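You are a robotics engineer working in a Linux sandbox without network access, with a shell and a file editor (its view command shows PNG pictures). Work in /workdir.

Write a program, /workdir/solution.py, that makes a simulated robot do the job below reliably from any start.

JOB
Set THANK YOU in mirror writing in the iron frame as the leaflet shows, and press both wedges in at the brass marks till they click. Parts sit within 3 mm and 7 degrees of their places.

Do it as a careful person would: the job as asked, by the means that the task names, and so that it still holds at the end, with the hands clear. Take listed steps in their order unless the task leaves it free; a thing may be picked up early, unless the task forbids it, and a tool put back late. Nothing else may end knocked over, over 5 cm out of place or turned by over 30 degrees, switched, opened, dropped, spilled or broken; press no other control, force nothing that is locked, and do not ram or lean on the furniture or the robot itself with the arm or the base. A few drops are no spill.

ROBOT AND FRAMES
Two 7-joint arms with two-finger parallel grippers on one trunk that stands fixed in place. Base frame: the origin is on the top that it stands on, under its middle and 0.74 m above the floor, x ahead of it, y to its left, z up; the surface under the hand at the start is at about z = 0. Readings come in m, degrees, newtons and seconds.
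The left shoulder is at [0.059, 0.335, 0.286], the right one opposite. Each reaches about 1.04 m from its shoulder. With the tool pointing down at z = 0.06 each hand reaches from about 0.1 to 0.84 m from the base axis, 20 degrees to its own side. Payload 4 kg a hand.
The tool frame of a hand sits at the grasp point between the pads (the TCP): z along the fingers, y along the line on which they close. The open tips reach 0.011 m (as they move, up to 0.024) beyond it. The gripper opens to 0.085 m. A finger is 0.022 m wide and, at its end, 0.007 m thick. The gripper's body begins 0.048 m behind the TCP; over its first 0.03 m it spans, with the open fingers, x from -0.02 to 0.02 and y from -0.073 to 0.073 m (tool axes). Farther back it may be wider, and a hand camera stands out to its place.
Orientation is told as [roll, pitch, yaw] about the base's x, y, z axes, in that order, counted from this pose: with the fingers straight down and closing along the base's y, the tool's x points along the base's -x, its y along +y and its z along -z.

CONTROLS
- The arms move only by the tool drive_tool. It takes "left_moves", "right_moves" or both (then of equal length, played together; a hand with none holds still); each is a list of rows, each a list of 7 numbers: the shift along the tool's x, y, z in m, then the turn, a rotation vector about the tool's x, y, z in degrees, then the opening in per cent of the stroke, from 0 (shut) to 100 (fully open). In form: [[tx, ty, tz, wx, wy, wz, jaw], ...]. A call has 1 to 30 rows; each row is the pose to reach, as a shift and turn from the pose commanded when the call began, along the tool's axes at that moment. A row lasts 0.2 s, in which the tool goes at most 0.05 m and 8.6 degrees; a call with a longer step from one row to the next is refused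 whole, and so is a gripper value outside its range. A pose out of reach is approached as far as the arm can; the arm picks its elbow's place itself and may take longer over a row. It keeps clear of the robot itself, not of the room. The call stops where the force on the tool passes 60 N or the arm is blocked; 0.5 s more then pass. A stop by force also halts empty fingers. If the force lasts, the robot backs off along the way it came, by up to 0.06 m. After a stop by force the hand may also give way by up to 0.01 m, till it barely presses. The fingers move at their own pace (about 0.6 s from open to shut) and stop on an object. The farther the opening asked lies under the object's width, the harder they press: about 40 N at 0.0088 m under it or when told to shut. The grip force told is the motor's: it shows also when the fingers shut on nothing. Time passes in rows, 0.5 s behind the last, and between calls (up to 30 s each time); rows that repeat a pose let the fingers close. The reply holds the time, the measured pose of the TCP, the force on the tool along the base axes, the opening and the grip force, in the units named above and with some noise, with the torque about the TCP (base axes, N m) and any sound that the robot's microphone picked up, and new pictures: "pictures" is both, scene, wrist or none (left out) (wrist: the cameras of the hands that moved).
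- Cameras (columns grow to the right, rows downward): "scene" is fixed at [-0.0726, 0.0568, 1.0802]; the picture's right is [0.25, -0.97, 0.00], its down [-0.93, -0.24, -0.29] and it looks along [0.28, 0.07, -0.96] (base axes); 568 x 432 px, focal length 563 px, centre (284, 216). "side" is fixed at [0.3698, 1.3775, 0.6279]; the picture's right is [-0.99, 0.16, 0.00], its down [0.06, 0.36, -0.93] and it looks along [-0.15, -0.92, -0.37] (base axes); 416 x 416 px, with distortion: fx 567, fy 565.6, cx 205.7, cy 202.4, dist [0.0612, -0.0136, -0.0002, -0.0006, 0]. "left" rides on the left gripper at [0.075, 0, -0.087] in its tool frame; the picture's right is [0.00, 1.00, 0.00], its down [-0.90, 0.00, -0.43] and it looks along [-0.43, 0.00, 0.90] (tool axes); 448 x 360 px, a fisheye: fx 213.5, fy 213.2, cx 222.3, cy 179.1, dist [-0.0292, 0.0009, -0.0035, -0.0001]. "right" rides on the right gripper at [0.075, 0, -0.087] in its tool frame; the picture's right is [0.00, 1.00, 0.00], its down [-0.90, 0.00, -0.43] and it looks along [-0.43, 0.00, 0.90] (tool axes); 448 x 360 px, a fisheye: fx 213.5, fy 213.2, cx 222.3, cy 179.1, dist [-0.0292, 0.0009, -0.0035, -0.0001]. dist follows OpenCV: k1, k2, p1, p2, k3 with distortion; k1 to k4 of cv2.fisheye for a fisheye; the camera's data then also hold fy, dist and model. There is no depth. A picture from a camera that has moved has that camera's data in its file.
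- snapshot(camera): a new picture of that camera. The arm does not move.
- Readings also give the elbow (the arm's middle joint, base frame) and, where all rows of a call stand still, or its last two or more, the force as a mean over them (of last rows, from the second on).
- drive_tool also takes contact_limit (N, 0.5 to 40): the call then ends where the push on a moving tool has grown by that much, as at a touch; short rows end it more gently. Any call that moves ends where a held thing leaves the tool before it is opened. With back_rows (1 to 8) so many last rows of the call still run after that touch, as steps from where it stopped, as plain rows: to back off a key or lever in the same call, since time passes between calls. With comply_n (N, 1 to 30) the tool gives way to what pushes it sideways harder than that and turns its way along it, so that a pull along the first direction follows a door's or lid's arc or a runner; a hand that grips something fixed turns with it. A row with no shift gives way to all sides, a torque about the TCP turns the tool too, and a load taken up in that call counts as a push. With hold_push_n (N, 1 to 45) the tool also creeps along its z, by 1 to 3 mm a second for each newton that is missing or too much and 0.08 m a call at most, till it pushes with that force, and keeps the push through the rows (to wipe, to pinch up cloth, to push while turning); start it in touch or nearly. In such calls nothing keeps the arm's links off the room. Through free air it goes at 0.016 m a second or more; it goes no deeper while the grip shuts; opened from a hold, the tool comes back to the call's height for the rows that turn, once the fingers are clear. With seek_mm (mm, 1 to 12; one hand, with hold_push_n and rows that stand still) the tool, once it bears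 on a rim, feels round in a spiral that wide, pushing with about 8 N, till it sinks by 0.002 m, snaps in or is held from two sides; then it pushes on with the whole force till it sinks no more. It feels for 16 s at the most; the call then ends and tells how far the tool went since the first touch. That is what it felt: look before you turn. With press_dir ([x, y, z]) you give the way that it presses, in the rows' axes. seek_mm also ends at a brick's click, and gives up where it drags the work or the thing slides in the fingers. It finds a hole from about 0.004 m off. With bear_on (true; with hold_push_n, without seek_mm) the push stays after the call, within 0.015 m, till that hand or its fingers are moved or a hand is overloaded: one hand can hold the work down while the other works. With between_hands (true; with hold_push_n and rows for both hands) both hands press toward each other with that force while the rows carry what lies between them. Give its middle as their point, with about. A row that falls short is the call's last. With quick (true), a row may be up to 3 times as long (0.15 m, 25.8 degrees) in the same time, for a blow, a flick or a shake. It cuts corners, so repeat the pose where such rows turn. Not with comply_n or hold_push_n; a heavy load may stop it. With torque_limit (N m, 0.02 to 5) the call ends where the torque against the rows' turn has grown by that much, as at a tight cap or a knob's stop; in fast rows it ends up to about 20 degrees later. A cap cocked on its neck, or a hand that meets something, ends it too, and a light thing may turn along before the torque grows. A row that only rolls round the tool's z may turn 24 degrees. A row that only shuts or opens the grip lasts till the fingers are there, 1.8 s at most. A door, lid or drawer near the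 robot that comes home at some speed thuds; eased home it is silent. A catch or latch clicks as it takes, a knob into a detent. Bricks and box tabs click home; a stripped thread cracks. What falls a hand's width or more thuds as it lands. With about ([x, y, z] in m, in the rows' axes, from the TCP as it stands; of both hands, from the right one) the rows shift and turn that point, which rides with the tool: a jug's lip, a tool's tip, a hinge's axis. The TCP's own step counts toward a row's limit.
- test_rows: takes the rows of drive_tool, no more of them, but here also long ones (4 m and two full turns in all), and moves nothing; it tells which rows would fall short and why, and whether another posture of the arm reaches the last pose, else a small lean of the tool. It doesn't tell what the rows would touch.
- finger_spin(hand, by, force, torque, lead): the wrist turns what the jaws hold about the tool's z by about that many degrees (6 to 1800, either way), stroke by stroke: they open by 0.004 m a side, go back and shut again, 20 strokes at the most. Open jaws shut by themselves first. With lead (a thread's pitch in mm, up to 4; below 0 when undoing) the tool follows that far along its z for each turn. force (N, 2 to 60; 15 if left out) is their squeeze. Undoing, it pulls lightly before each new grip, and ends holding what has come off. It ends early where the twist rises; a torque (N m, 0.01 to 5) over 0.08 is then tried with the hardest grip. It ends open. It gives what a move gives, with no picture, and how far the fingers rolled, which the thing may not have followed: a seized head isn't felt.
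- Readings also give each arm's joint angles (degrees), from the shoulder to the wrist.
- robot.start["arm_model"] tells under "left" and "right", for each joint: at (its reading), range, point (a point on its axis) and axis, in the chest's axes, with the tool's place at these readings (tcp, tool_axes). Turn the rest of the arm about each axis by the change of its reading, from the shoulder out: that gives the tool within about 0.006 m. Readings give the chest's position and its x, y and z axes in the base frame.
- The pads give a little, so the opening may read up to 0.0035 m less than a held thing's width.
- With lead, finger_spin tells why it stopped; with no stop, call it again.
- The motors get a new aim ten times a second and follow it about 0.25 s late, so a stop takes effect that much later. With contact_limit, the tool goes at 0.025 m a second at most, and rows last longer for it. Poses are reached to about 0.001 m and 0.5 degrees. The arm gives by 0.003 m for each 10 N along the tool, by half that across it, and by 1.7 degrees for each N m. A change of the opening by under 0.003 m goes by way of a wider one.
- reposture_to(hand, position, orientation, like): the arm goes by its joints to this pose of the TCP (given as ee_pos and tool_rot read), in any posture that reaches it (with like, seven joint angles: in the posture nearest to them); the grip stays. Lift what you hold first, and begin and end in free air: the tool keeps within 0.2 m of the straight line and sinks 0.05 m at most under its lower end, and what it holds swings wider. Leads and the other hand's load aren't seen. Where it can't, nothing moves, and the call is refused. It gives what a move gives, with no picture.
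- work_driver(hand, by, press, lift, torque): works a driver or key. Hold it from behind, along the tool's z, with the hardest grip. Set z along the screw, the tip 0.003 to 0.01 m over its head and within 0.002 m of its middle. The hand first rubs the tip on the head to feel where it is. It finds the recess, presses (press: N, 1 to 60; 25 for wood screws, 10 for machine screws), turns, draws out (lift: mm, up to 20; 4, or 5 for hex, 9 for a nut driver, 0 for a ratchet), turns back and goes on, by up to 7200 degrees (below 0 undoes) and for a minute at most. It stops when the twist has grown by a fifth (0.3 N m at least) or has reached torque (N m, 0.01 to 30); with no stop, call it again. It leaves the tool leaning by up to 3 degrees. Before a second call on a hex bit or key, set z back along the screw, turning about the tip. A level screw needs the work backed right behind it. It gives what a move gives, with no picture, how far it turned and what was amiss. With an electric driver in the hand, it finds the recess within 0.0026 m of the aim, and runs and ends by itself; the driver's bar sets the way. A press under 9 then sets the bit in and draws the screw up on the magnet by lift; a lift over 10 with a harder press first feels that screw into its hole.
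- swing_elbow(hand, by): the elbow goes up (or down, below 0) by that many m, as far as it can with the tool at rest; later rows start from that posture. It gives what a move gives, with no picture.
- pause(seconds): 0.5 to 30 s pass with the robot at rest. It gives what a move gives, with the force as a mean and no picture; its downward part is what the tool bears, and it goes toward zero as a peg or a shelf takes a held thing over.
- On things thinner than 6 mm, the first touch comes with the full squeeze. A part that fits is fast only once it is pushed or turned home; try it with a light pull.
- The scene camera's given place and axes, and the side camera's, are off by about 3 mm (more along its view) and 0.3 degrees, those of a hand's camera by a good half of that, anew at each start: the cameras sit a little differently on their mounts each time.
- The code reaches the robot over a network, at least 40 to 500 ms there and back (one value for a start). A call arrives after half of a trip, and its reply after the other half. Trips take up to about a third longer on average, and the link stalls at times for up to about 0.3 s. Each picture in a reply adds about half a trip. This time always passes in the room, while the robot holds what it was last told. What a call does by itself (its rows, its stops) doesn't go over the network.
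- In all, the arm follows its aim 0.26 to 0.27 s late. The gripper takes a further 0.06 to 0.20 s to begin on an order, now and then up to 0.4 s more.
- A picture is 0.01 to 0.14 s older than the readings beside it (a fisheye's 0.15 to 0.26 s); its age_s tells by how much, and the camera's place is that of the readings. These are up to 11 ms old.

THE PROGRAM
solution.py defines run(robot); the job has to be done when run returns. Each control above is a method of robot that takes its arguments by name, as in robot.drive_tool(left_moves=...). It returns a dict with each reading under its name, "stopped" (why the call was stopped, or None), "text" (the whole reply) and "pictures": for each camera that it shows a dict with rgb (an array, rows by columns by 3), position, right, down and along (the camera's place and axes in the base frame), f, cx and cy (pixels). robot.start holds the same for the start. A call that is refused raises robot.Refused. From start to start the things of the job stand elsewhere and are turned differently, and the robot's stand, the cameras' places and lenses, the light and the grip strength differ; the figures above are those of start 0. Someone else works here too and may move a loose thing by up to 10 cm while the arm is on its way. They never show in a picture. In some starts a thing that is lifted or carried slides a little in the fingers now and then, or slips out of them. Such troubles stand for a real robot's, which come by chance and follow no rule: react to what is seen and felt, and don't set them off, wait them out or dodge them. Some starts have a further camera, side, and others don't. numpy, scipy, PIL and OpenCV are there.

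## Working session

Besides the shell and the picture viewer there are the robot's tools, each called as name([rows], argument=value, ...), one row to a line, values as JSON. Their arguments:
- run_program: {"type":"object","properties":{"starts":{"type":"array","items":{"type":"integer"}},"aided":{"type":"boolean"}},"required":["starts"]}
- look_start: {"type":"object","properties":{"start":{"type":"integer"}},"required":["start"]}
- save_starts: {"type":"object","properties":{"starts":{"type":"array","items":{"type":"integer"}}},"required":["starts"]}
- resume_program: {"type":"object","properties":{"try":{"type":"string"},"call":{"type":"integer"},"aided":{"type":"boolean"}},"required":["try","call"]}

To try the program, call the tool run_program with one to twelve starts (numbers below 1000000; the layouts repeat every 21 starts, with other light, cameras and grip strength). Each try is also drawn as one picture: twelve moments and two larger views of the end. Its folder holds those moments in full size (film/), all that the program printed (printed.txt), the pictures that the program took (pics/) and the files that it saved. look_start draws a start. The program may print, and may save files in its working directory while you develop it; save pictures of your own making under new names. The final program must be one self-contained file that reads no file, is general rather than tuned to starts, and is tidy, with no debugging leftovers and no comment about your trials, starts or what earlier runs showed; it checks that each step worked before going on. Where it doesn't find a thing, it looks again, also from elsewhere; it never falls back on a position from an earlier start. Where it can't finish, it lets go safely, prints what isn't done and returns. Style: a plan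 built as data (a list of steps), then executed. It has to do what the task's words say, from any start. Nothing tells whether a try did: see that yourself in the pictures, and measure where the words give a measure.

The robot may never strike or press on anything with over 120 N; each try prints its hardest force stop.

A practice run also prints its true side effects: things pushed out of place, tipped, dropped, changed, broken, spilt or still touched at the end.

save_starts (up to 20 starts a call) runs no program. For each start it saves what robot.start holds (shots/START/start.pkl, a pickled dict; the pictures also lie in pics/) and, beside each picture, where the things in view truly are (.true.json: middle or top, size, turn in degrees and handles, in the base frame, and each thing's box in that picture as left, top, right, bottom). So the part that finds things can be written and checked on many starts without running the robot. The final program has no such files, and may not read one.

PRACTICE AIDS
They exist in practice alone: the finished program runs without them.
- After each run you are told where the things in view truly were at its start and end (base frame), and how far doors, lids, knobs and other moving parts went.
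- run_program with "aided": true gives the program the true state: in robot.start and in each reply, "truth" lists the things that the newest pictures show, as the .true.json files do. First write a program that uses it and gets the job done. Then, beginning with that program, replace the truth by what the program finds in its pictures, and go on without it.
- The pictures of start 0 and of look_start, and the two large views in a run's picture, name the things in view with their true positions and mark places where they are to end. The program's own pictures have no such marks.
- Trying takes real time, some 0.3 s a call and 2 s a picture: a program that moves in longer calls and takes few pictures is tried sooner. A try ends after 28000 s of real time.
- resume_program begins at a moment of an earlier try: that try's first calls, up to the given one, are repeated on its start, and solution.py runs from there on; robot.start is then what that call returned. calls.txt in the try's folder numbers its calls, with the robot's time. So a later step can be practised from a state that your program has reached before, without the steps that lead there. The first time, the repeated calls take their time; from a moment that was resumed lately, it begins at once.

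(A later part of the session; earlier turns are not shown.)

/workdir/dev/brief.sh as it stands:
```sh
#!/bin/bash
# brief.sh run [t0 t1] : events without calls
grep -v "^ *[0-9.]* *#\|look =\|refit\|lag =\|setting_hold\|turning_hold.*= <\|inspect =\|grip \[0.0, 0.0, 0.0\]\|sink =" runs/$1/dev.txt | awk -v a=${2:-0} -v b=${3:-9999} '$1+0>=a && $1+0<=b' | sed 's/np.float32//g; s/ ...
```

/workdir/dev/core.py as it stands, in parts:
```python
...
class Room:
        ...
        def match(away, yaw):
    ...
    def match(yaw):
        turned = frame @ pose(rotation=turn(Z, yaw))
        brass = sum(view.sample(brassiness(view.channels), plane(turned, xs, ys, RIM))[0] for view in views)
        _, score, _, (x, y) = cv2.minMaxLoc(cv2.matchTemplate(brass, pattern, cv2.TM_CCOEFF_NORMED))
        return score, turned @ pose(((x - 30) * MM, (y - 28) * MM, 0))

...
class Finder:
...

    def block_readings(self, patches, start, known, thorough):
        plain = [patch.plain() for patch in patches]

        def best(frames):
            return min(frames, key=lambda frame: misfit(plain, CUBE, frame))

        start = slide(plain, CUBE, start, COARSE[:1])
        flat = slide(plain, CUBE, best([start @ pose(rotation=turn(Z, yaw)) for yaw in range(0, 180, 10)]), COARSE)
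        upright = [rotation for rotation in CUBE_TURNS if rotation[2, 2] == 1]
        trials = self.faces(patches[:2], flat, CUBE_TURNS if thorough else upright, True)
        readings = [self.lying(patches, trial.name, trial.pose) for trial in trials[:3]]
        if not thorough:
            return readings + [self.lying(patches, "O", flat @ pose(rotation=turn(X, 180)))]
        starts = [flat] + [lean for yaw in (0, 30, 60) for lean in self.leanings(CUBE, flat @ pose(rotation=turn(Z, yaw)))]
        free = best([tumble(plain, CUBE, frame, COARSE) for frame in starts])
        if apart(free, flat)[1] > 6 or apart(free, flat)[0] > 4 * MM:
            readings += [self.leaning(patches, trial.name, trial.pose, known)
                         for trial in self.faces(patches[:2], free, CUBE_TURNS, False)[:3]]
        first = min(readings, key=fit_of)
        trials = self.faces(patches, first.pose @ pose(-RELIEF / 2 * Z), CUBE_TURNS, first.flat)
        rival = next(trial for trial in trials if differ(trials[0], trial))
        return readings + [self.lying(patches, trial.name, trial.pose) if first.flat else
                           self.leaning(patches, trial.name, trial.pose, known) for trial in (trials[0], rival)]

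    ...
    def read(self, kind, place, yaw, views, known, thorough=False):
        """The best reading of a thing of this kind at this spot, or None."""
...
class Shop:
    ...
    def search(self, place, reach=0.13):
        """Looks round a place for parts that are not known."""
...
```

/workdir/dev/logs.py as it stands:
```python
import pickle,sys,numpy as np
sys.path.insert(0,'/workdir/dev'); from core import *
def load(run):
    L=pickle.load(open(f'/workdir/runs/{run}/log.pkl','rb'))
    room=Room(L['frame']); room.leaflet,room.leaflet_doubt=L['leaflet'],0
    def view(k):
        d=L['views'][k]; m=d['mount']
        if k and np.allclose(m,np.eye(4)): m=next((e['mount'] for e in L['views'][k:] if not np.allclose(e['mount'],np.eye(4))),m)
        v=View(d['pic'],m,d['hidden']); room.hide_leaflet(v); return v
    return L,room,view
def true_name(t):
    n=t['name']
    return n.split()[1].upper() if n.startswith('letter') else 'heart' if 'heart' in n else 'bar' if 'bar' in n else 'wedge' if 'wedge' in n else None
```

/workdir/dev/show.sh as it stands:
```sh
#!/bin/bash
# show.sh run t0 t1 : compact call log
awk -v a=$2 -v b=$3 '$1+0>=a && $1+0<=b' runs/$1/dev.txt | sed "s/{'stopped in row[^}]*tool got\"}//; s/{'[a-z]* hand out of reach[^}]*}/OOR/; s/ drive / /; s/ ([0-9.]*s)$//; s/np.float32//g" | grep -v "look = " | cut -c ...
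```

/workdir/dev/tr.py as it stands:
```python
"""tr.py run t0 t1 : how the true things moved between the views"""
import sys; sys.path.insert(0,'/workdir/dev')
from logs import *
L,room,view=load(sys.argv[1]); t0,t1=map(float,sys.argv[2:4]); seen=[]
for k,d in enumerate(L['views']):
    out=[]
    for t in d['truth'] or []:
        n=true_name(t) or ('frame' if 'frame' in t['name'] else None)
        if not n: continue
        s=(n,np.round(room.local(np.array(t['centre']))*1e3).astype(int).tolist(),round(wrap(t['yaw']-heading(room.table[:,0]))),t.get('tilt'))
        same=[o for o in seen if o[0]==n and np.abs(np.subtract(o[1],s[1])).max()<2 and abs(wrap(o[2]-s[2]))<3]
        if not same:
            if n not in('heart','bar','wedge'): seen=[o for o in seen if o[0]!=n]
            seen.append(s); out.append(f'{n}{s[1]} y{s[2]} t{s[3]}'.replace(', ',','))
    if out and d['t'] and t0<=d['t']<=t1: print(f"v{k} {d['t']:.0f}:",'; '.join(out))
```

```bash
cd /workdir; bash dev/brief.sh 029_start82 925 1660 165 | grep -v "> recover\|> carry_out" | sed 's/ thorough//' | head -90
```

```text
 957.4   let_go = <heart [43.0, -7.2, 26.4] yaw0.1 t0 m0.00 l0.00>
 960.9   locate heart v76 [-0.2, -0.3, 0.0] 0.4 [(0.04), (0.04), (0.04)] True frame [-0.5, 0.1]
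 960.9 > take <bar [-300.1, 44.2, 7.0] yaw-86.6 t0 m0.04 l0.25> <left w12 g6 a[0.0, 0.0, -1.0] p[-0.0, 0.0, 28.0] ->[-210.0, 70.0, 16.0]>
 967.4   read bar  [12, 13, 14, 15, 77] <bar [-300.5, 43.6, 6.0] yaw-86.3 t90 m0.06 l0.32>
 967.4 !! bar at 0, -26 mm: the bar looks different from near by
 971.5 > inspect <bar [-300.5, 43.6, 6.0] yaw-86.3 t90 m0.06 l0.32>
 982.8   read bar [78, 79] <bar [-300.3, 43.7, 5.2] yaw-86.2 t9 lean m0.06 l0.03>
 990.8   read bar [78, 79, 80] <bar [-301.0, 43.9, 6.0] yaw-86.6 t90 m0.07 l0.09>
 997.6   read bar [78, 79, 80, 81] <bar [-301.1, 43.9, 6.0] yaw-86.6 t90 m0.07 l0.26>
1006.9   read bar [78, 79, 80, 81, 82] <bar [-300.1, 43.8, 4.9] yaw-86.3 t8 lean m0.10 l0.01>
1006.9 > take <bar [-300.1, 43.8, 4.9] yaw-86.3 t8 lean m0.10 l0.01> <left w12 g6 a[0.0, 0.0, -1.0] p[-0.0, 0.0, 28.0] ->[-210.0, 70.0, 16.0]>
1027.2 !! bar at 0, -26 mm: the fingers shut to 0 mm on the bar
1030.2 > inspect <bar [-299.6, 42.9, 4.9] yaw-86.5 t8 lean m0.12 l0.00>
1041.4   read bar [84, 85] <bar [-297.4, 44.1, 4.0] yaw-89.9 t83 lean m0.09 l0.03>
1048.0   read bar [84, 85, 86] <bar [-297.4, 44.1, 4.4] yaw-89.8 t11 lean m0.09 l0.06>
1056.1   read bar [84, 85, 86, 87] <bar [-297.4, 44.1, 4.0] yaw-90.2 t83 lean m0.08 l0.13>
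1065.4   read bar [84, 85, 86, 87, 88] <bar [-297.4, 44.1, 4.0] yaw-90.2 t83 lean m0.08 l0.13>
1065.4 > take <bar [-297.4, 44.1, 4.0] yaw-90.2 t83 lean m0.08 l0.13> <left w14 g4 a[-0.0, -1.0, 0.0] p[0.0, 28.0, 0.0] ->[-135.0, 55.0, 15.0]>
1091.7 !! bar at 0, -26 mm: the fingers shut to 0 mm on the bar
1094.9 > inspect <bar [-297.1, 42.9, 4.0] yaw-90.0 t83 lean m0.05 l0.00>
1109.4   read bar [90, 91] <bar [-296.6, 44.5, 4.7] yaw-90.1 t7 lean m0.08 l0.16>
1117.4   read bar [90, 91, 92] <bar [-296.8, 44.6, 6.0] yaw-90.0 t90 m0.10 l0.07>
1124.7   read bar [90, 91, 92, 93] <bar [-296.5, 44.6, 6.0] yaw-89.8 t90 m0.11 l0.09>
1133.8   read bar [90, 91, 92, 93, 94] <bar [-296.7, 44.6, 6.0] yaw-89.9 t90 m0.09 l0.01>
1133.8 > take <bar [-296.7, 44.6, 6.0] yaw-89.9 t90 m0.09 l0.01> <left w14 g6 a[-0.0, -1.0, 0.0] p[0.0, 28.0, 0.0] ->[-135.0, 10.0, 15.0]>
1154.0 !! bar at 0, -26 mm: the fingers shut to 0 mm on the bar
1157.0 > inspect <bar [-297.0, 44.4, 6.0] yaw-90.1 t90 m0.05 l0.00>
1167.8   read bar [96, 97] <bar [-297.2, 44.3, 5.1] yaw-90.1 t85 lean m0.07 l0.73>
1167.8 > take <bar [-297.2, 44.3, 5.1] yaw-90.1 t85 lean m0.07 l0.73> <left w14 g4 a[-0.0, -1.0, 0.0] p[0.0, 28.0, 0.0] ->[-210.0, 70.0, 15.0]>
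1192.3 !! bar at 0, -26 mm: the fingers shut to 0 mm on the bar
1195.4 > inspect <bar [-297.4, 44.2, 5.1] yaw-90.0 t85 lean m0.04 l0.00>
1205.7   read bar [99, 100] <bar [-297.1, 45.0, 6.0] yaw-89.7 t90 m0.10 l0.06>
1212.8   read bar [99, 100, 101] <bar [-297.5, 45.0, 6.0] yaw-90.0 t90 m0.09 l0.03>
1221.9   read bar [99, 100, 101, 102] <bar [-297.5, 45.0, 6.0] yaw-90.1 t90 m0.10 l0.05>
1230.9   read bar [99, 100, 101, 102, 103] <bar [-296.8, 44.8, 4.9] yaw-90.1 t6 lean m0.11 l0.04>
1230.9 > take <bar [-296.8, 44.8, 4.9] yaw-90.1 t6 lean m0.11 l0.04> <left w12 g6 a[0.0, 0.0, -1.0] p[21.0, 0.0, 29.0] ->[-210.0, 70.0, 16.0]>
1252.2 !! bar at 0, -26 mm: the fingers shut to 0 mm on the bar
1255.2 > inspect <bar [-296.7, 44.7, 4.9] yaw-89.8 t6 lean m0.09 l0.00>
1267.0   read bar [105, 106] <bar [-296.6, 45.2, 4.8] yaw-90.2 t85 lean m0.08 l0.15>
1274.3   read bar [105, 106, 107] <bar [-296.4, 45.2, 4.7] yaw-90.1 t84 lean m0.09 l0.12>
1282.7   read bar [105, 106, 107, 108] <bar [-296.7, 45.4, 6.0] yaw-90.0 t90 m0.09 l0.10>
1294.5   read bar [105, 106, 107, 108, 109] <bar [-296.4, 45.0, 4.7] yaw-90.3 t84 lean m0.08 l0.12>
1294.5 > take <bar [-296.4, 45.0, 4.7] yaw-90.3 t84 lean m0.08 l0.12> <left w14 g7 a[-0.0, -1.0, 0.0] p[0.0, 28.0, 0.0] ->[-210.0, 70.0, 15.0]>
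1321.9 !! bar at 0, -26 mm: the fingers shut to 0 mm on the bar
1324.9 > inspect <bar [-296.3, 45.4, 4.7] yaw-90.2 t84 lean m0.06 l0.00>
1338.3   read bar [111, 112] <bar [-295.4, 45.6, 6.0] yaw-90.0 t90 lean m0.10 l0.03>
1346.0   read bar [111, 112, 113] <bar [-295.2, 45.5, 6.0] yaw-90.1 t90 lean m0.11 l0.28>
1357.9   read bar [111, 112, 113, 114] <bar [-295.6, 45.6, 6.0] yaw-89.8 t90 m0.11 l0.20>
1368.8   read bar [111, 112, 113, 114, 115] <bar [-295.6, 45.6, 6.0] yaw-89.8 t90 m0.11 l0.20>
1368.8 > take <bar [-295.6, 45.6, 6.0] yaw-89.8 t90 m0.11 l0.20> <left w14 g6 a[-0.0, -1.0, 0.0] p[-21.0, 28.0, -0.0] ->[-210.0, 70.0, 15.0]>
1391.7 > put_down [-210.0, 70.0, 15.0]
1406.9   let_go = <bar [-209.8, 70.5, 15.0] yaw-60.0 t90 m0.00 l0.00>
1410.1   read bar  [118] <bar [-210.1, 70.6, 15.0] yaw-60.3 t90 m0.06 l0.70>
1410.1 > inspect <bar [-209.8, 70.5, 15.0] yaw-60.0 t90 m0.00 l0.00>
1423.7   read bar [119, 120] <bar [-209.7, 70.1, 15.0] yaw-59.9 t90 m0.08 l0.25>
1430.5   read bar [119, 120, 121] <bar [-209.5, 70.5, 15.0] yaw-60.2 t90 m0.10 l0.23>
1438.5   read bar [119, 120, 121, 122] <bar [-209.5, 70.3, 15.0] yaw-60.2 t90 m0.09 l0.28>
1446.5   read bar [119, 120, 121, 122, 123] <bar [-209.6, 70.4, 15.0] yaw-60.2 t90 m0.08 l0.27>
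1446.5 > take <bar [-209.6, 70.4, 15.0] yaw-60.2 t90 m0.08 l0.27> <left w14 g6 a[0.5, -0.87, 0.0] p[-13.0, 22.0, 0.0] ->[165.0, -65.0, 63.5]>
1466.3 > put_down [165.0, -65.0, 63.5]
1490.9   let_go = <bar [165.1, -63.1, 64.5] yaw63.6 t90 m0.00 l0.00>
1494.3   read bar  [126] <bar [164.9, -62.1, 63.5] yaw79.0 t90 m0.09 l2.27>
1494.3 > inspect <bar [165.1, -63.1, 64.5] yaw63.6 t90 m0.00 l0.00>
1506.3   read bar [127, 128] <bar [164.9, -62.9, 63.5] yaw88.7 t90 m0.08 l26.51>
1506.3 > take <bar [164.9, -62.9, 63.5] yaw88.7 t90 m0.08 l26.51> <left w12 g6 a[0.5, 0.0, -0.87] p[-13.0, 0.0, 22.0] ->[135.0, 10.0, 16.0]>
1526.5 > put_down [135.0, 10.0, 16.0]
1543.2   let_go = <bar [135.3, 9.8, 15.9] yaw135.1 t0 m0.00 l0.00>
1546.6   read bar  [131] <bar [135.6, 8.7, 15.0] yaw135.4 t90 m0.04 l0.80>
1546.6 > inspect <bar [135.3, 9.8, 15.9] yaw135.1 t0 m0.00 l0.00>
1558.0   read bar [132, 133] <bar [135.6, 9.1, 15.0] yaw135.4 t90 m0.07 l0.44>
1558.0 > take <bar [135.6, 9.1, 15.0] yaw135.4 t90 m0.07 l0.44> <left w14 g6 a[0.5, -0.87, 0.0] p[8.0, 22.0, 0.0] ->[135.0, 55.0, 63.5]>
1575.8 > put_down [135.0, 55.0, 63.5]
1602.9   let_go = <bar [135.9, 54.2, 65.2] yaw159.8 t90 m0.00 l0.00>
1605.9   read bar  [136] <bar [137.0, 53.3, 63.5] yaw160.6 t90 m0.09 l4.04>
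1605.9 > inspect <bar [135.9, 54.2, 65.2] yaw159.8 t90 m0.00 l0.00>
1621.1   read bar [137, 138] <bar [134.5, 55.0, 63.5] yaw161.8 t90 m0.10 l11.61>
1621.1 > take <bar [134.5, 55.0, 63.5] yaw161.8 t90 m0.10 l11.61> <left w12 g6 a[0.87, 0.0, 0.5] p[-8.0, 0.0, -16.0] ->[135.0, 70.0, 16.0]>
1631.2 > search [134.5, 55.0, 63.5]
1636.5   discover = [<bar [136.9, 53.7, 63.5] yaw2.0 t90 m0.25 l2.83>]
1636.5 !! bar at 0, -26 mm: the bar has moved
1644.6   locate heart v141 [0.7, -0.2, 0.0] 0.0 [(0.04), (0.04), (0.05)] True frame [0.3, 0.1]
1644.6   locate Y v141 [0.7, -0.2, 0.0] 0.1 [(0.05), (0.29), (0.78)] True frame [0.3, 0.1]
1644.6   locate O v141 [0.6, -0.5, 0.0] 0.7 [(0.13), (0.32), (0.77)] True frame [0.3, 0.1]
1644.6   locate U v141 [0.8, -0.8, 0.0] 2.2 [(0.14), (0.07), (0.78)] True frame [0.3, 0.1]
1644.6   locate heart v141 [0.7, -0.5, 0.0] 2.1 [(0.04), (0.04), (0.04)] True frame [0.3, 0.1]
1644.6   locate T v141 [1.6, 0.7, 0.0] 0.5 [(0.06), (0.06), (0.08)] True frame [0.3, 0.1]
1644.6   locate H v141 [1.3, -0.0, 0.0] 0.1 [(0.09), (0.27), (0.65)] True frame [0.3, 0.1]
1644.6   locate A v141 [0.9, 0.4, 0.0] 0.7 [(0.09), (0.18), (0.73)] True frame [0.3, 0.1]
1644.6   locate N v141 [0.6, 0.5, 0.0] 1.4 [(0.13), (0.08), None] True frame [0.3, 0.1]
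1644.6   locate K v141 [0.5, 0.1, 0.0] 0.4 [(0.07), (0.06), None] True frame [0.3, 0.1]
```

```bash
cd /workdir && python dev/tr.py 029_start82 925 1660 | cut -c1-150 | head -30; bash dev/show.sh 029_start82 800 822 150
```

```text
v75 937: heart[43,-6,67] y0 t1
v76 961: heart[43,-7,26] y0 t0
v84 1035: bar[-298,44,6] y-90 t90
v111 1329: bar[-296,45,6] y-90 t90
v117 1396: bar[-208,69,58] y-60 t89
v118 1410: bar[-210,70,15] y-60 t90
v125 1480: bar[165,-65,108] y-15 t90
v126 1494: bar[165,-63,64] y85 t90
v130 1533: bar[135,11,60] y135 t92
v131 1547: bar[135,9,15] y135 t90
v135 1592: bar[135,55,107] y-15 t90
v136 1606: bar[136,54,64] y-13 t90
 802.2     #377 l n15 c [9.8, -130.7, 86.9] w85.4 F[0.2, -0.2, -0.5]   q[66,38,-11,112,14,64,-43]
 803.8   refit v64 <heart [-13.6, -113.9, 17.6] yaw-47.8 t29 lean m0.04 l2.28>
 806.6     #380 l n3 c [1.6, -124.4, 64.0] w33.7 F[-0.3, -0.5, -0.2]   q[65,41,-10,114,15,59,-43]
 808.8     #381 l n6 c4 [-4.4, -117.5, 39.8] w33.7 F[-0.1, 0.2, 0.4]   q[65,44,-9,115,16,55,-43]
 810.1     #382 l n2 c4 [-4.7, -116.3, 35.1] w33.7 F[0.1, 0.0, -0.5]   q[65,44,-9,115,17,54,-44]
 811.8     #383 l n1 c [-4.8, -116.4, 35.3] w21.9 F[-0.6, -0.2, 0.1]   q[65,44,-9,115,17,54,-44]
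 813.6     #384 l n4 c [7.7, -133.1, 86.4] w21.9 F[-0.3, -0.4, -0.4]   q[66,38,-11,113,14,63,-43]
 813.6 > put_down [135.0, -35.0, 20.5]
 816.5     #385 l n9 c [138.3, -22.2, 80.7] w21.9 F[-0.3, -0.1, 0.1]   q[38,60,-13,72,-12,88,-29]
 818.0   grip [1.3, 0.0, 1.7] [-0.0, 24.4, -0.0]
 818.0 !! heart at 44, -7 mm: there is no clear way for the left hand
 818.0 > recover
 821.9     #389 l n2 c [138.2, -21.7, 100.9] w21.9 F[-0.2, 0.6, 0.6]   q[38,58,-13,72,-12,90,-30]
 821.9 > put_down [135.0, 25.0, 21.5]
```

```bash
cd /workdir && grep "^ *[0-9.]* *#" runs/029_start82/dev.txt | awk '$1>1010 && $1<1530' | grep -B1 " n1 c \[" | grep -v "^--" | sed "s/{'stopped in row[^}]*tool got\"}//; s/ drive / /; s/ *q\[.*//" | cut -c1-110; sed -n 1,32p src/f_parts.py
```

```text
1022.1     #481 l n3 c4 [-305.6, 42.0, 34.7] w23.7 F[-0.1, -0.9, -0.1]
1023.7     #482 l n1 c [-306.0, 42.0, 35.7] w0.0 F[-0.5, 0.9, 3.0]
1025.4     #483 l n1 c [-304.8, 41.8, 34.5] w24.0 F[-0.6, -0.6, -0.2]
1082.5     #507 l n3 c4 [-305.8, 43.7, 30.9] w23.5 F[0.1, 0.3, -0.4]
1085.0     #508 l n1 c [-305.6, 43.4, 30.7] w20.7 F[0.7, -0.6, 0.0]
1086.2     #509 l n1 c2 [-305.7, 43.5, 30.7] w20.7 F[-0.1, 1.3, -0.2]
1087.7     #510 l n1 c [-310.9, 44.6, 34.2] w0.0 F[-8.1, -1.5, 7.2]
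1089.9     #511 l n1 c [-311.1, 44.8, 34.5] w22.6 F[0.2, -0.5, 0.0]
1149.1     #535 l n2 c4 [-296.6, 44.6, 35.0] w26.4 F[0.8, -0.7, 0.0]
1150.7     #536 l n1 c [-297.0, 45.1, 35.8] w0.0 F[-0.7, 0.8, 2.8]
1152.2     #537 l n1 c [-296.9, 44.4, 34.5] w26.3 F[0.4, 0.4, -0.1]
1183.4     #552 l n3 c4 [-304.0, 45.3, 32.7] w23.2 F[0.1, 0.0, 0.0]
1185.1     #553 l n1 c [-303.9, 45.3, 32.8] w20.2 F[0.2, 0.7, -1.0]
1186.4     #554 l n1 c2 [-303.4, 45.4, 31.3] w20.2 F[0.8, 1.1, 0.0]
1188.0     #555 l n1 c [-309.1, 46.4, 34.3] w0.0 F[-10.1, -1.7, 7.8]
1190.5     #556 l n1 c [-308.0, 46.4, 35.1] w23.0 F[0.5, -0.4, -0.1]
1247.0     #580 l n2 c4 [-299.9, 24.4, 35.3] w24.0 F[-0.1, 0.1, -0.5]
1248.8     #581 l n1 c [-300.1, 24.5, 35.8] w0.3 F[-1.4, -0.5, 2.6]
1250.4     #582 l n1 c [-299.1, 24.4, 34.9] w23.9 F[-0.6, -0.6, 0.2]
1313.6     #606 l n3 c4 [-304.3, 46.1, 31.2] w28.5 F[0.1, 0.5, 0.3]
1315.2     #607 l n1 c [-304.4, 46.1, 31.4] w19.7 F[-0.4, -0.2, 0.3]
1316.6     #608 l n2 c2 [-304.4, 46.6, 30.3] w19.7 F[0.3, 0.0, -0.1]
1318.1     #609 l n1 c [-309.4, 47.6, 34.1] w0.0 F[-8.9, -1.1, 9.2]
1320.1     #610 l n1 c [-309.7, 47.4, 34.4] w29.1 F[-0.2, -0.4, 0.0]
1388.3     #634 l n3 c4 [-296.5, 66.5, 33.5] w26.2 F[-0.4, 0.2, 0.2]
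1389.9     #635 l n1 c [-296.3, 66.6, 33.6] w14.0 F[-0.6, -0.0, -0.1]
1403.2     #642 l n13 c2 [-220.4, 88.9, 42.5] w14.0 F[-0.6, -0.1, 0.9] TOUCH 9
1404.8     #643 l n1 c [-220.4, 89.0, 42.5] w25.8 F[-0.1, 0.2, -0.7]
1406.9     #644 l n5 c [-219.4, 88.4, 99.1] w25.8 F[0.0, -0.7, -0.2]
1408.6     #645 l n1 c [-219.4, 88.4, 98.2] w85.0 F[0.9, 0.6, -0.9]
1462.9     #668 l n2 c4 [-217.1, 82.1, 37.3] w25.8 F[-0.4, 0.2, -0.8]
1464.5     #669 l n1 c [-217.2, 82.2, 37.1] w14.1 F[-0.7, -0.1, -0.4]
1487.3     #678 l n9 c2 [165.0, -41.1, 77.7] w14.1 F[0.8, 0.0, 0.9] TOUCH 6
1488.7     #679 l n1 c [165.0, -41.1, 77.7] w25.9 F[-0.6, -0.3, 0.1]
1490.9     #680 l n5 c [167.4, -42.2, 166.8] w25.9 F[-0.0, 0.2, -0.1]
1492.8     #681 l n1 c [167.5, -42.4, 166.1] w85.2 F[0.5, -0.4, -0.1]
1522.8     #695 l n3 c4 [168.9, -39.0, 76.8] w24.1 F[0.8, 0.1, -0.2]
1524.4     #696 l n1 c [168.8, -38.8, 76.8] w14.4 F[0.8, -0.4, 0.6]


# ---------------------------------------------------------------- finding the parts

CUBE = box(np.array([22, 24, 22]) * MM, "any")
CUBE_TURNS = Rotation.create_group("O").as_matrix().round()
HALF_TURN = np.diag([-1.0, -1.0, 1.0])
PALE = 0.65  # a strength of colour between those of the wedges' wooden holders and of brass
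COARSE, SHARP = [(1.6, 4), (0.7, 2)], [(0.8, 3), (0, 4)]
# The ways in which a thing can rest, each as a turn from upright, with how unlikely it is.
RESTS = {
    "bar": [(np.eye(3), 1.0), (turn(X, 90), 1.0), (turn(Y, 90), 1.1)],
    "wedge": [(np.eye(3), 1.0), (turn(X, 90), 1.0), (turn(Y, 90), 1.0), (turn(X, 180), 1.3)],
}


def kind_of(name):
    return name if name in RESTS else "block"


def symmetries(name):
    """The turns that leave a thing looking the same."""
    if name == "bar":
        return [np.eye(3), HALF_TURN, np.diag([1.0, -1.0, -1.0]), np.diag([-1.0, 1.0, -1.0])]
    return [np.eye(3), HALF_TURN] if name in ("H", "N", "O", "wedge") else [np.eye(3)]


def turn_off(name, frame, goal):
    """By how many degrees a thing is turned from a pose."""
    return min(apart(frame @ pose(rotation=same), goal)[1] for same in symmetries(name))
```

```bash
cd /workdir && cat > dev/barw.py <<'EOF'
import glob,re
for d in sorted(glob.glob('runs/02[1-9]_*')):
    try: lines=open(d+'/dev.txt').read().splitlines()
    except: continue
    cur=None; out=[]
    for l in lines:
        if '> take' in l:
            cur=None
            if '<bar' in l: cur=(re.search(r'\[(.*?)\] yaw\S* t(\d+)',l).groups(),re.search(r' w(\d+) g',l)[1]); seen=False
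        m=re.match(r'\s*([\d.]+)\s+#(\d+) (\w+) ([lr]) n(\d+) c(\S*) (\[.*?\]) w([\d.]+)',l)
        if m and cur:
            if m[6]=='4': seen=True
            elif seen and m[5]=='1' and m[6]=='' and float(m[8])<17:
                z=float(cur[0][0].split(',')[2]); out.append(f"{'END ' if z>40 else ''}{cur[1]}:{m[8]}"); cur=None
    print(d[5:],' '.join(out),end=' | ')
EOF
python dev/barw.py
```

```text
021_start27 12:11.8 12:12.2 12:12.2 | 021_start28 12:12.1 12:12.0 | 021_start34 12:12.0 12:11.8 12:11.9 | 021_start45 12:11.9 12:12.1 | 022_start31  | 022_start33  | 022_start37 12:11.9 12:12.0 12:11.9 | 022_start38 12:11.8 | 022_start39 12:11.9 12:12.3 12:12.0 | 022_start43 12:11.9 12:11.7 | 022_start44 12:11.9 12:12.1 12:11.9 | 022_start46 12:0.1 12:11.7 12:0.1 14:14.8 14:13.7 END 12:12.0 12:11.9 | 022_start53 12:11.9 12:11.9 12:11.9 | 022_start55 12:11.9 12:12.1 12:11.9 | 024_start1009 12:11.6 | 024_start1011 12:12.1 12:12.2 | 024_start1014 12:11.9 12:12.4 12:12.0 12:11.8 12:11.9 | 024_start1015 12:12.0 | 024_start1021 12:12.2 12:12.1 12:12.1 | 024_start1022 12:12.2 | 024_start22 12:12.1 12:12.3 | 024_start31 12:12.0 12:12.0 | 024_start33 12:12.1 12:12.1 12:12.0 | 024_start38 12:11.7 12:11.9 | 024_start46 12:13.4 12:11.8 12:11.9 | 024_start50 12:11.9 14:14.0 END 12:11.9 12:12.1 | 025_start1022  | 026_start1022  | 027_start1022  | 028_start63 12:12.1 12:12.1 | 028_start64 12:12.0 12:12.2 | 028_start65  | 028_start66 12:12.2 12:12.0 | 028_start67 12:12.7 12:11.8 12:12.0 | 028_start68 12:11.9 12:12.1 | 028_start69 12:11.9 12:11.7 12:12.0 | 028_start70 12:12.2 12:11.8 | 028_start71 12:12.2 14:13.9 END 12:11.9 12:12.1 | 028_start72 12:11.9 12:11.8 12:12.0 12:11.9 | 029_start73 12:12.2 12:11.9 | 029_start74 12:12.0 12:11.7 12:12.1 | 029_start75 12:12.0 12:11.8 12:12.0 |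 029_start76 12:12.0 12:11.8 12:11.9 | 029_start77 12:11.9 12:12.0 | 029_start78 12:11.9 12:12.1 | 029_start79 12:12.0 12:11.8 12:12.1 | 029_start80 12:12.1 12:12.0 | 029_start81 12:12.0 12:12.1 12:11.8 | 029_start82 12:12.1 12:0.0 14:0.0 14:0.0 14:0.0 12:0.3 14:0.0 14:14.0 14:14.1 END 12:14.4 14:14.0 | 029_start83 12:11.8 12:12.4 12:12.0 | 
```

```bash
cd /workdir && wc -l src/*.py && cat src/f_parts.py
```

```text
    85 src/a_geometry.py
   107 src/b_shapes.py
   229 src/c_pictures.py
   266 src/d_room.py
   252 src/e_arms.py
   314 src/f_parts.py
   138 src/g_grips.py
   418 src/h_shop.py
   391 src/i_job.py
  2200 total


# ---------------------------------------------------------------- finding the parts

CUBE = box(np.array([22, 24, 22]) * MM, "any")
CUBE_TURNS = Rotation.create_group("O").as_matrix().round()
HALF_TURN = np.diag([-1.0, -1.0, 1.0])
PALE = 0.65  # a strength of colour between those of the wedges' wooden holders and of brass
COARSE, SHARP = [(1.6, 4), (0.7, 2)], [(0.8, 3), (0, 4)]
# The ways in which a thing can rest, each as a turn from upright, with how unlikely it is.
RESTS = {
    "bar": [(np.eye(3), 1.0), (turn(X, 90), 1.0), (turn(Y, 90), 1.1)],
    "wedge": [(np.eye(3), 1.0), (turn(X, 90), 1.0), (turn(Y, 90), 1.0), (turn(X, 180), 1.3)],
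}


def kind_of(name):
    return name if name in RESTS else "block"


def symmetries(name):
    """The turns that leave a thing looking the same."""
    if name == "bar":
        return [np.eye(3), HALF_TURN, np.diag([1.0, -1.0, -1.0]), np.diag([-1.0, 1.0, -1.0])]
    return [np.eye(3), HALF_TURN] if name in ("H", "N", "O", "wedge") else [np.eye(3)]


def turn_off(name, frame, goal):
    """By how many degrees a thing is turned from a pose."""
    return min(apart(frame @ pose(rotation=same), goal)[1] for same in symmetries(name))


@dataclass(eq=False)
class Part:
    name: str
    pose: np.ndarray
    misfit: float = 0.0  # the share of its colour in the pictures that its shape leaves unexplained
    flat: bool = True  # it rests on one face
    lead: float = 0.0  # how much worse the next best reading of the pictures is
    views: list = field(default_factory=list)
    studied: bool = False  # it has been looked at closely from several sides

    @property
    def shape(self):
        return SHAPES[self.name]

    @property
    def place(self):
        return self.pose[:3, 3]

    @property
    def box(self):
        return self.pose, self.shape.half

    def gap_to(self, boxes):
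        return clearance(self.pose, [(np.eye(4), self.shape.half)], boxes)[0]

    @property
    def tilt(self):
        return min(angle_between(self.pose[:3, :3] @ same[:, 2], Z) for same in symmetries(self.name))

    @property
    def upright(self):
        return self.flat and self.tilt < 3

    @property
    def plain(self):
        """Whether it clearly stands upright."""
        return self.upright and self.misfit < 0.28 and self.lead > {"block": 0.25, "bar": 0.15, "wedge": 1}[kind_of(self.name)]


def fit_of(part):
    return part.misfit


def differ(a, b):
    """Whether two readings of a thing would have it handled differently."""
    if kind_of(a.name) == "block" and a.tilt > 45:
        return angle_between(a.pose[:3, 2], b.pose[:3, 2]) > 30
    return a.name != b.name or turn_off(a.name, a.pose, b.pose) > 30


def resting(shape, frame, level):
    """The nearest pose in which a shape lies flat at this height."""
    axis = np.abs(frame[2, :3]).argmax()
    up = frame[:3, axis] * np.sign(frame[2, axis])
    rotation = turn(unit(np.cross(up, Z)), angle_between(up, Z)) @ frame[:3, :3]
    return pose((*frame[:2, 3], level + shape.half[axis]), rotation)


def misfit(patches, shape, frame):
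    left, whole = sum(patch.mismatch(shape, frame) for patch in patches)
    return left / (whole + 1e-6)


def slide(patches, shape, frame, stages):
    """Fits a shape that stays flat on what it rests on."""
    scale = np.degrees(MM / np.linalg.norm(shape.half * np.sqrt(1 - np.minimum(frame[2, :3] ** 2, 1))))
    return descend(patches, shape, lambda values: pose(frame[:3, 3] + values * (MM, MM, 0),
                                                       turn(Z, values[2] * scale) @ frame[:3, :3]), 3, stages)


def tumble(patches, shape, frame, stages):
    """Fits a shape that may lie in any way."""
    scale = np.append([1, 1, 1], np.degrees(MM / np.sqrt(shape.radius ** 2 - shape.half ** 2)))
    return descend(patches, shape, lambda values: frame @ nudge(values * scale), 6, stages)


class Finder:
    """Reads parts out of pictures, by drawing their shapes and comparing."""

    def __init__(self, room, perch=0.0):
        self.room, self.perch = room, perch

    def seat(self, shape, frame):
        return resting(shape, frame, max(self.room.level(frame[:3, 3]), self.perch))

    def doubt(self, part, known):
        """By how much a reading counts less if nothing there holds the part as it is read."""
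        boxes = self.room.ground() + self.room.fittings() + [other.box for other in known]
        gaps = np.sort([part.gap_to([other]) for other in boxes])
        return 1.15 + min(0.15 * (max(abs(gaps[0]) / MM - 1.5, 0) + max(gaps[1] / MM - 2, 0)), 1)

    def patches(self, views, shape, frame, known, count=3, margin=9 * MM):
        """Patches of the views that show this spot best, from ways as different as can be."""
        others = self.room.scenery(frame[:3, 3]) + [(part.shape, part.pose) for part in known]
        offsets = np.array([view.eye - frame[:3, 3] for view in views])
        shares = np.array([view.sample(view.valid, carry(frame, shape.corners)[None])[1].mean() for view in views])
        worth = (shares > 0.3) * shares ** 2 * np.maximum(unit(offsets)[:, 2], 0.2) / (offsets ** 2).sum(1)
        patches, least = [], 0.06 * worth.max()
        while len(patches) < count and worth.max() > least:
            k = worth.argmax()
            patch, worth[k] = Patch(views[k], shape, frame, margin, others), 0
            if patch.share > 0.4:
                patches.append(patch)
                worth *= np.clip(np.linalg.norm(unit(offsets) - unit(offsets[k]), axis=1) / 0.6, 0.3, 1) ** 2
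        return patches

    def lying(self, patches, name, frame, stages=SHARP):
        """The reading of a part as flat on its support."""
        shape = SHAPES[name]
        frame = slide(patches, shape, self.seat(shape, frame), stages)
        return Part(name, frame, misfit(patches, shape, frame))

    def leaning(self, patches, name, frame, known):
        """The reading of a part in any pose."""
        shape = SHAPES[name]
        frame = tumble(patches, shape, frame, COARSE[:1] + SHARP)
        distance, angle = apart(frame, self.seat(shape, frame))
        if angle < 5 and distance < 4 * MM:
            return self.lying(patches, name, frame)
        part = Part(name, frame, misfit(patches, shape, frame), flat=False)
        return replace(part, misfit=part.misfit * self.doubt(part, known))

    def leanings(self, shape, frame):
        """Poses in which a thing near the board's edge may lean on it."""
        x, y, _ = self.room.local(frame[:3, 3]) / MM
        (left, right), (near, far) = BOARD
        result = []
        for beyond, outward in ((left - x, -X), (x - right, X), (near - y, -Y), (y - far, Y)):
            outward = self.room.table[:3, :3] @ outward
            reach = np.abs(outward @ frame[:3, :3]) @ shape.half
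            if abs(beyond) * MM < reach + 10 * MM:
                rotation = turn(np.cross(Z, outward), min(25, np.degrees(0.7 * BOARD_TOP / reach))) @ frame[:3, :3]
                result.append(pose((*frame[:2, 3], np.abs(rotation[2]) @ shape.half), rotation))
        return result

    def faces(self, patches, body, turns, flat):
        """Every sign on a block's body in each of these turns, the best match first."""
        trials = []
        for name, rotation in itertools.product(SIGNS, turns):
            if len(symmetries(name)) == 1 or tuple(rotation[:, 0]) > (0, 0, 0):
                frame = body @ pose(rotation=rotation) @ pose(RELIEF / 2 * Z)
                frame = self.seat(SHAPES[name], frame) if flat else frame
                trials.append(Part(name, frame, misfit(patches, SHAPES[name], frame), flat))
        return sorted(trials, key=fit_of)

    def block_readings(self, patches, start, known, thorough):
        plain = [patch.plain() for patch in patches]

        def best(frames):
            return min(frames, key=lambda frame: misfit(plain, CUBE, frame))

        start = slide(plain, CUBE, start, COARSE[:1])
        flat = slide(plain, CUBE, best([start @ pose(rotation=turn(Z, yaw)) for yaw in range(0, 180, 10)]), COARSE)
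        upright = [rotation for rotation in CUBE_TURNS if rotation[2, 2] == 1]
        trials = self.faces(patches[:2], flat, CUBE_TURNS if thorough else upright, True)
        readings = [self.lying(patches, trial.name, trial.pose) for trial in trials[:3]]
        if not thorough:
            return readings + [self.lying(patches, "O", flat @ pose(rotation=turn(X, 180)))]
        starts = [flat] + [lean for yaw in (0, 30, 60) for lean in self.leanings(CUBE, flat @ pose(rotation=turn(Z, yaw)))]
        free = best([tumble(plain, CUBE, frame, COARSE) for frame in starts])
        if apart(free, flat)[1] > 6 or apart(free, flat)[0] > 4 * MM:
            readings += [self.leaning(patches, trial.name, trial.pose, known)
                         for trial in self.faces(patches[:2], free, CUBE_TURNS, False)[:3]]
        first = min(readings, key=fit_of)
        trials = self.faces(patches, first.pose @ pose(-RELIEF / 2 * Z), CUBE_TURNS, first.flat)
        rival = next(trial for trial in trials if differ(trials[0], trial))
        return readings + [self.lying(patches, trial.name, trial.pose) if first.flat else
                           self.leaning(patches, trial.name, trial.pose, known) for trial in (trials[0], rival)]

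    def plain_readings(self, patches, name, start, known, thorough):
        shape, readings = SHAPES[name], []
        for rest, odds in RESTS[name]:
            frames = [self.seat(shape, start @ pose(rotation=turn(Z, yaw) @ rest))
                      for yaw in (range(0, 180, 15) if name == "wedge" else [0])]
            frame = slide(patches, shape, min(frames, key=lambda frame: misfit(patches, shape, frame)), COARSE)
            ends = [frame, pose(frame[:3, 3], HALF_TURN @ frame[:3, :3])]
            for flat in ends[:2 if name == "wedge" and rest[2, 2] ** 2 < 0.5 else 1]:
                found = [self.lying(patches, name, flat)]
                if thorough:
                    found += [self.leaning(patches, name, lean, known) for lean in [flat, *self.leanings(shape, flat)]]
                readings += [replace(part, misfit=part.misfit * odds) for part in found]
        return readings

    def readings(self, kind, place, yaw, views, known, thorough):
        shape = SHAPES.get(kind, CUBE)
        start = self.seat(shape, pose(place, turn(Z, yaw)))
        patches = self.patches(views, shape, start, known, 3 + thorough, (10 if kind == "block" else 14) * MM)
        if not patches:
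            return []
        readings = (self.block_readings(patches, start, known, thorough) if kind == "block" else
                    self.plain_readings(patches, kind, start, known, thorough))
        for part in (part for part in readings if part.flat):
            part.misfit *= self.doubt(part, known) if self.perch else 1
            part.flat = not self.perch and part.gap_to(self.room.ground()) > -1.5 * MM
        return readings

    def read(self, kind, place, yaw, views, known, thorough=False):
        """The best reading of a thing of this kind at this spot, or None."""
        readings = sorted((part for perch in [0.0, *self.room.perches(place)]
                           for part in Finder(self.room, perch).readings(kind, place, yaw, views, known, thorough)), key=fit_of)
        if not readings:
            return None
        part = readings[0]
        rival = next((other.misfit for other in readings if differ(part, other)), 1)
        return replace(part, lead=rival / part.misfit - 1, views=list(views))

    def refit(self, part, view, known):
        """A known part as a new view shows it, or None if it is not in that view."""
        patches = self.patches([view], part.shape, part.pose, known)
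        if not patches:
            return None
        frame = slide(patches, part.shape, part.pose, COARSE[:1] + SHARP)
        return replace(part, pose=frame, misfit=misfit(patches, part.shape, frame), views=[*part.views, view])

    def discover(self, colours, views, known):
        """The parts that a map of colours shows and that are not known yet."""
        found = []
        colours.erase([part.box for part in known] + self.room.marks())
        colours.erase(self.room.holders(), up_to=PALE)
        for suspects in itertools.islice(colours.spots(), 80):
            readings = [self.read(*suspect, views, known + found) for suspect in suspects]
            part = min(filter(None, readings), key=fit_of, default=None)
            if part and part.misfit < 0.7:
                found.append(part)
                colours.erase([part.box])
        return found


class ColourMap:
    """An area of the table from above, merged from several views: warmth, greenness, and strength of the colours
    that parts have (which blue and green are not)."""

    def __init__(self, views, room, area, height=17 * MM):
        xs, ys = (np.arange(low - 0.06, high + 0.06, 2 * MM) for low, high in area)
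        self.grid, self.layers = plane(room.table, xs, ys, height), []
        self.fresh = np.pad(np.ones((len(ys) - 60, len(xs) - 60), np.uint8), 30)
        for view in views:
            tint = view.channels[..., :2] * CHANNEL_WEIGHTS / (view.channels[..., 2:] + 15)
            strength = np.hypot(np.maximum(tint[..., 0], 0), np.minimum(tint[..., 1], np.maximum(tint[..., 0], 0)))
            image = np.dstack([tint, np.clip(7 * strength - 1, 0, 1)])
            distance = np.linalg.norm(self.grid - view.eye, axis=-1)
            weight = view.sample(view.valid, self.grid)[1] * (distance < 0.45) * (view.eye[2] / distance ** 2) ** 4
            self.layers.append((view, image, view.project(self.grid).astype(np.float32), weight.astype(np.float32)))

    def erase(self, boxes, up_to=np.inf):
        """Takes out the colours, up to this strength, that lie within these boxes."""
        for view, image, _, _ in self.layers:
            outside = np.ones(image.shape[:2], np.uint8)
            for frame, half in boxes:
                view.blank(outside, box_corners(frame, half + 2 * MM))
            image[(outside == 0) & (np.linalg.norm(image[..., :2], axis=-1) < up_to)] = 0

    def merged(self):
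        total = sum(cv2.remap(image, pixels, None, cv2.INTER_LINEAR) * weight[..., None]
                    for _, image, pixels, weight in self.layers)
        return total / (sum(layer[3] for layer in self.layers)[..., None] + 1e-6)

    def spots(self):
        """For each spot of colour that is left, what it may be: kind, place and heading."""
        while True:
            colours = self.merged()
            strength = smooth(colours[..., 2], 2) * self.fresh
            row, column = np.unravel_index(strength.argmax(), strength.shape)
            if strength[row, column] < 0.35:
                return
            cv2.circle(self.fresh, (int(column), int(row)), 6, 0, -1)
            near = np.linalg.norm(self.grid - self.grid[row, column], axis=-1)
            weight = colours[..., 2] * (near < 15 * MM)
            place = np.tensordot(weight, self.grid, 2) / weight.sum()
            hue = np.degrees(np.arctan2(colours[..., 1], colours[..., 0]))
            brown = (hue > -48) & (hue < -12) & (colours[..., 2] > 0.4) & (near < 0.12)
            brass = (hue > 8) & (hue < 45) & (colours[..., 0] > 0.5)
            suspects = [("block", place, 0.0)]
            if np.sum(weight * brass) > 0.3 * weight.sum():
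                suspects.append(("wedge", place, 0.0))
            if np.sum(weight * brown) > 0.5 * weight.sum():
                labels, _ = ndimage.label(brown)
                points = self.grid[labels == np.bincount(labels.ravel(), (weight * brown).ravel()).argmax()]
                along = np.linalg.eigh(np.cov(points.T, bias=True))[1][:, -1]
                ends = np.percentile((points - points.mean(0)) @ along, (2, 98))
                suspects.append(("bar", points.mean(0) + along * ends.mean(), heading(along)))
            yield suspects
```

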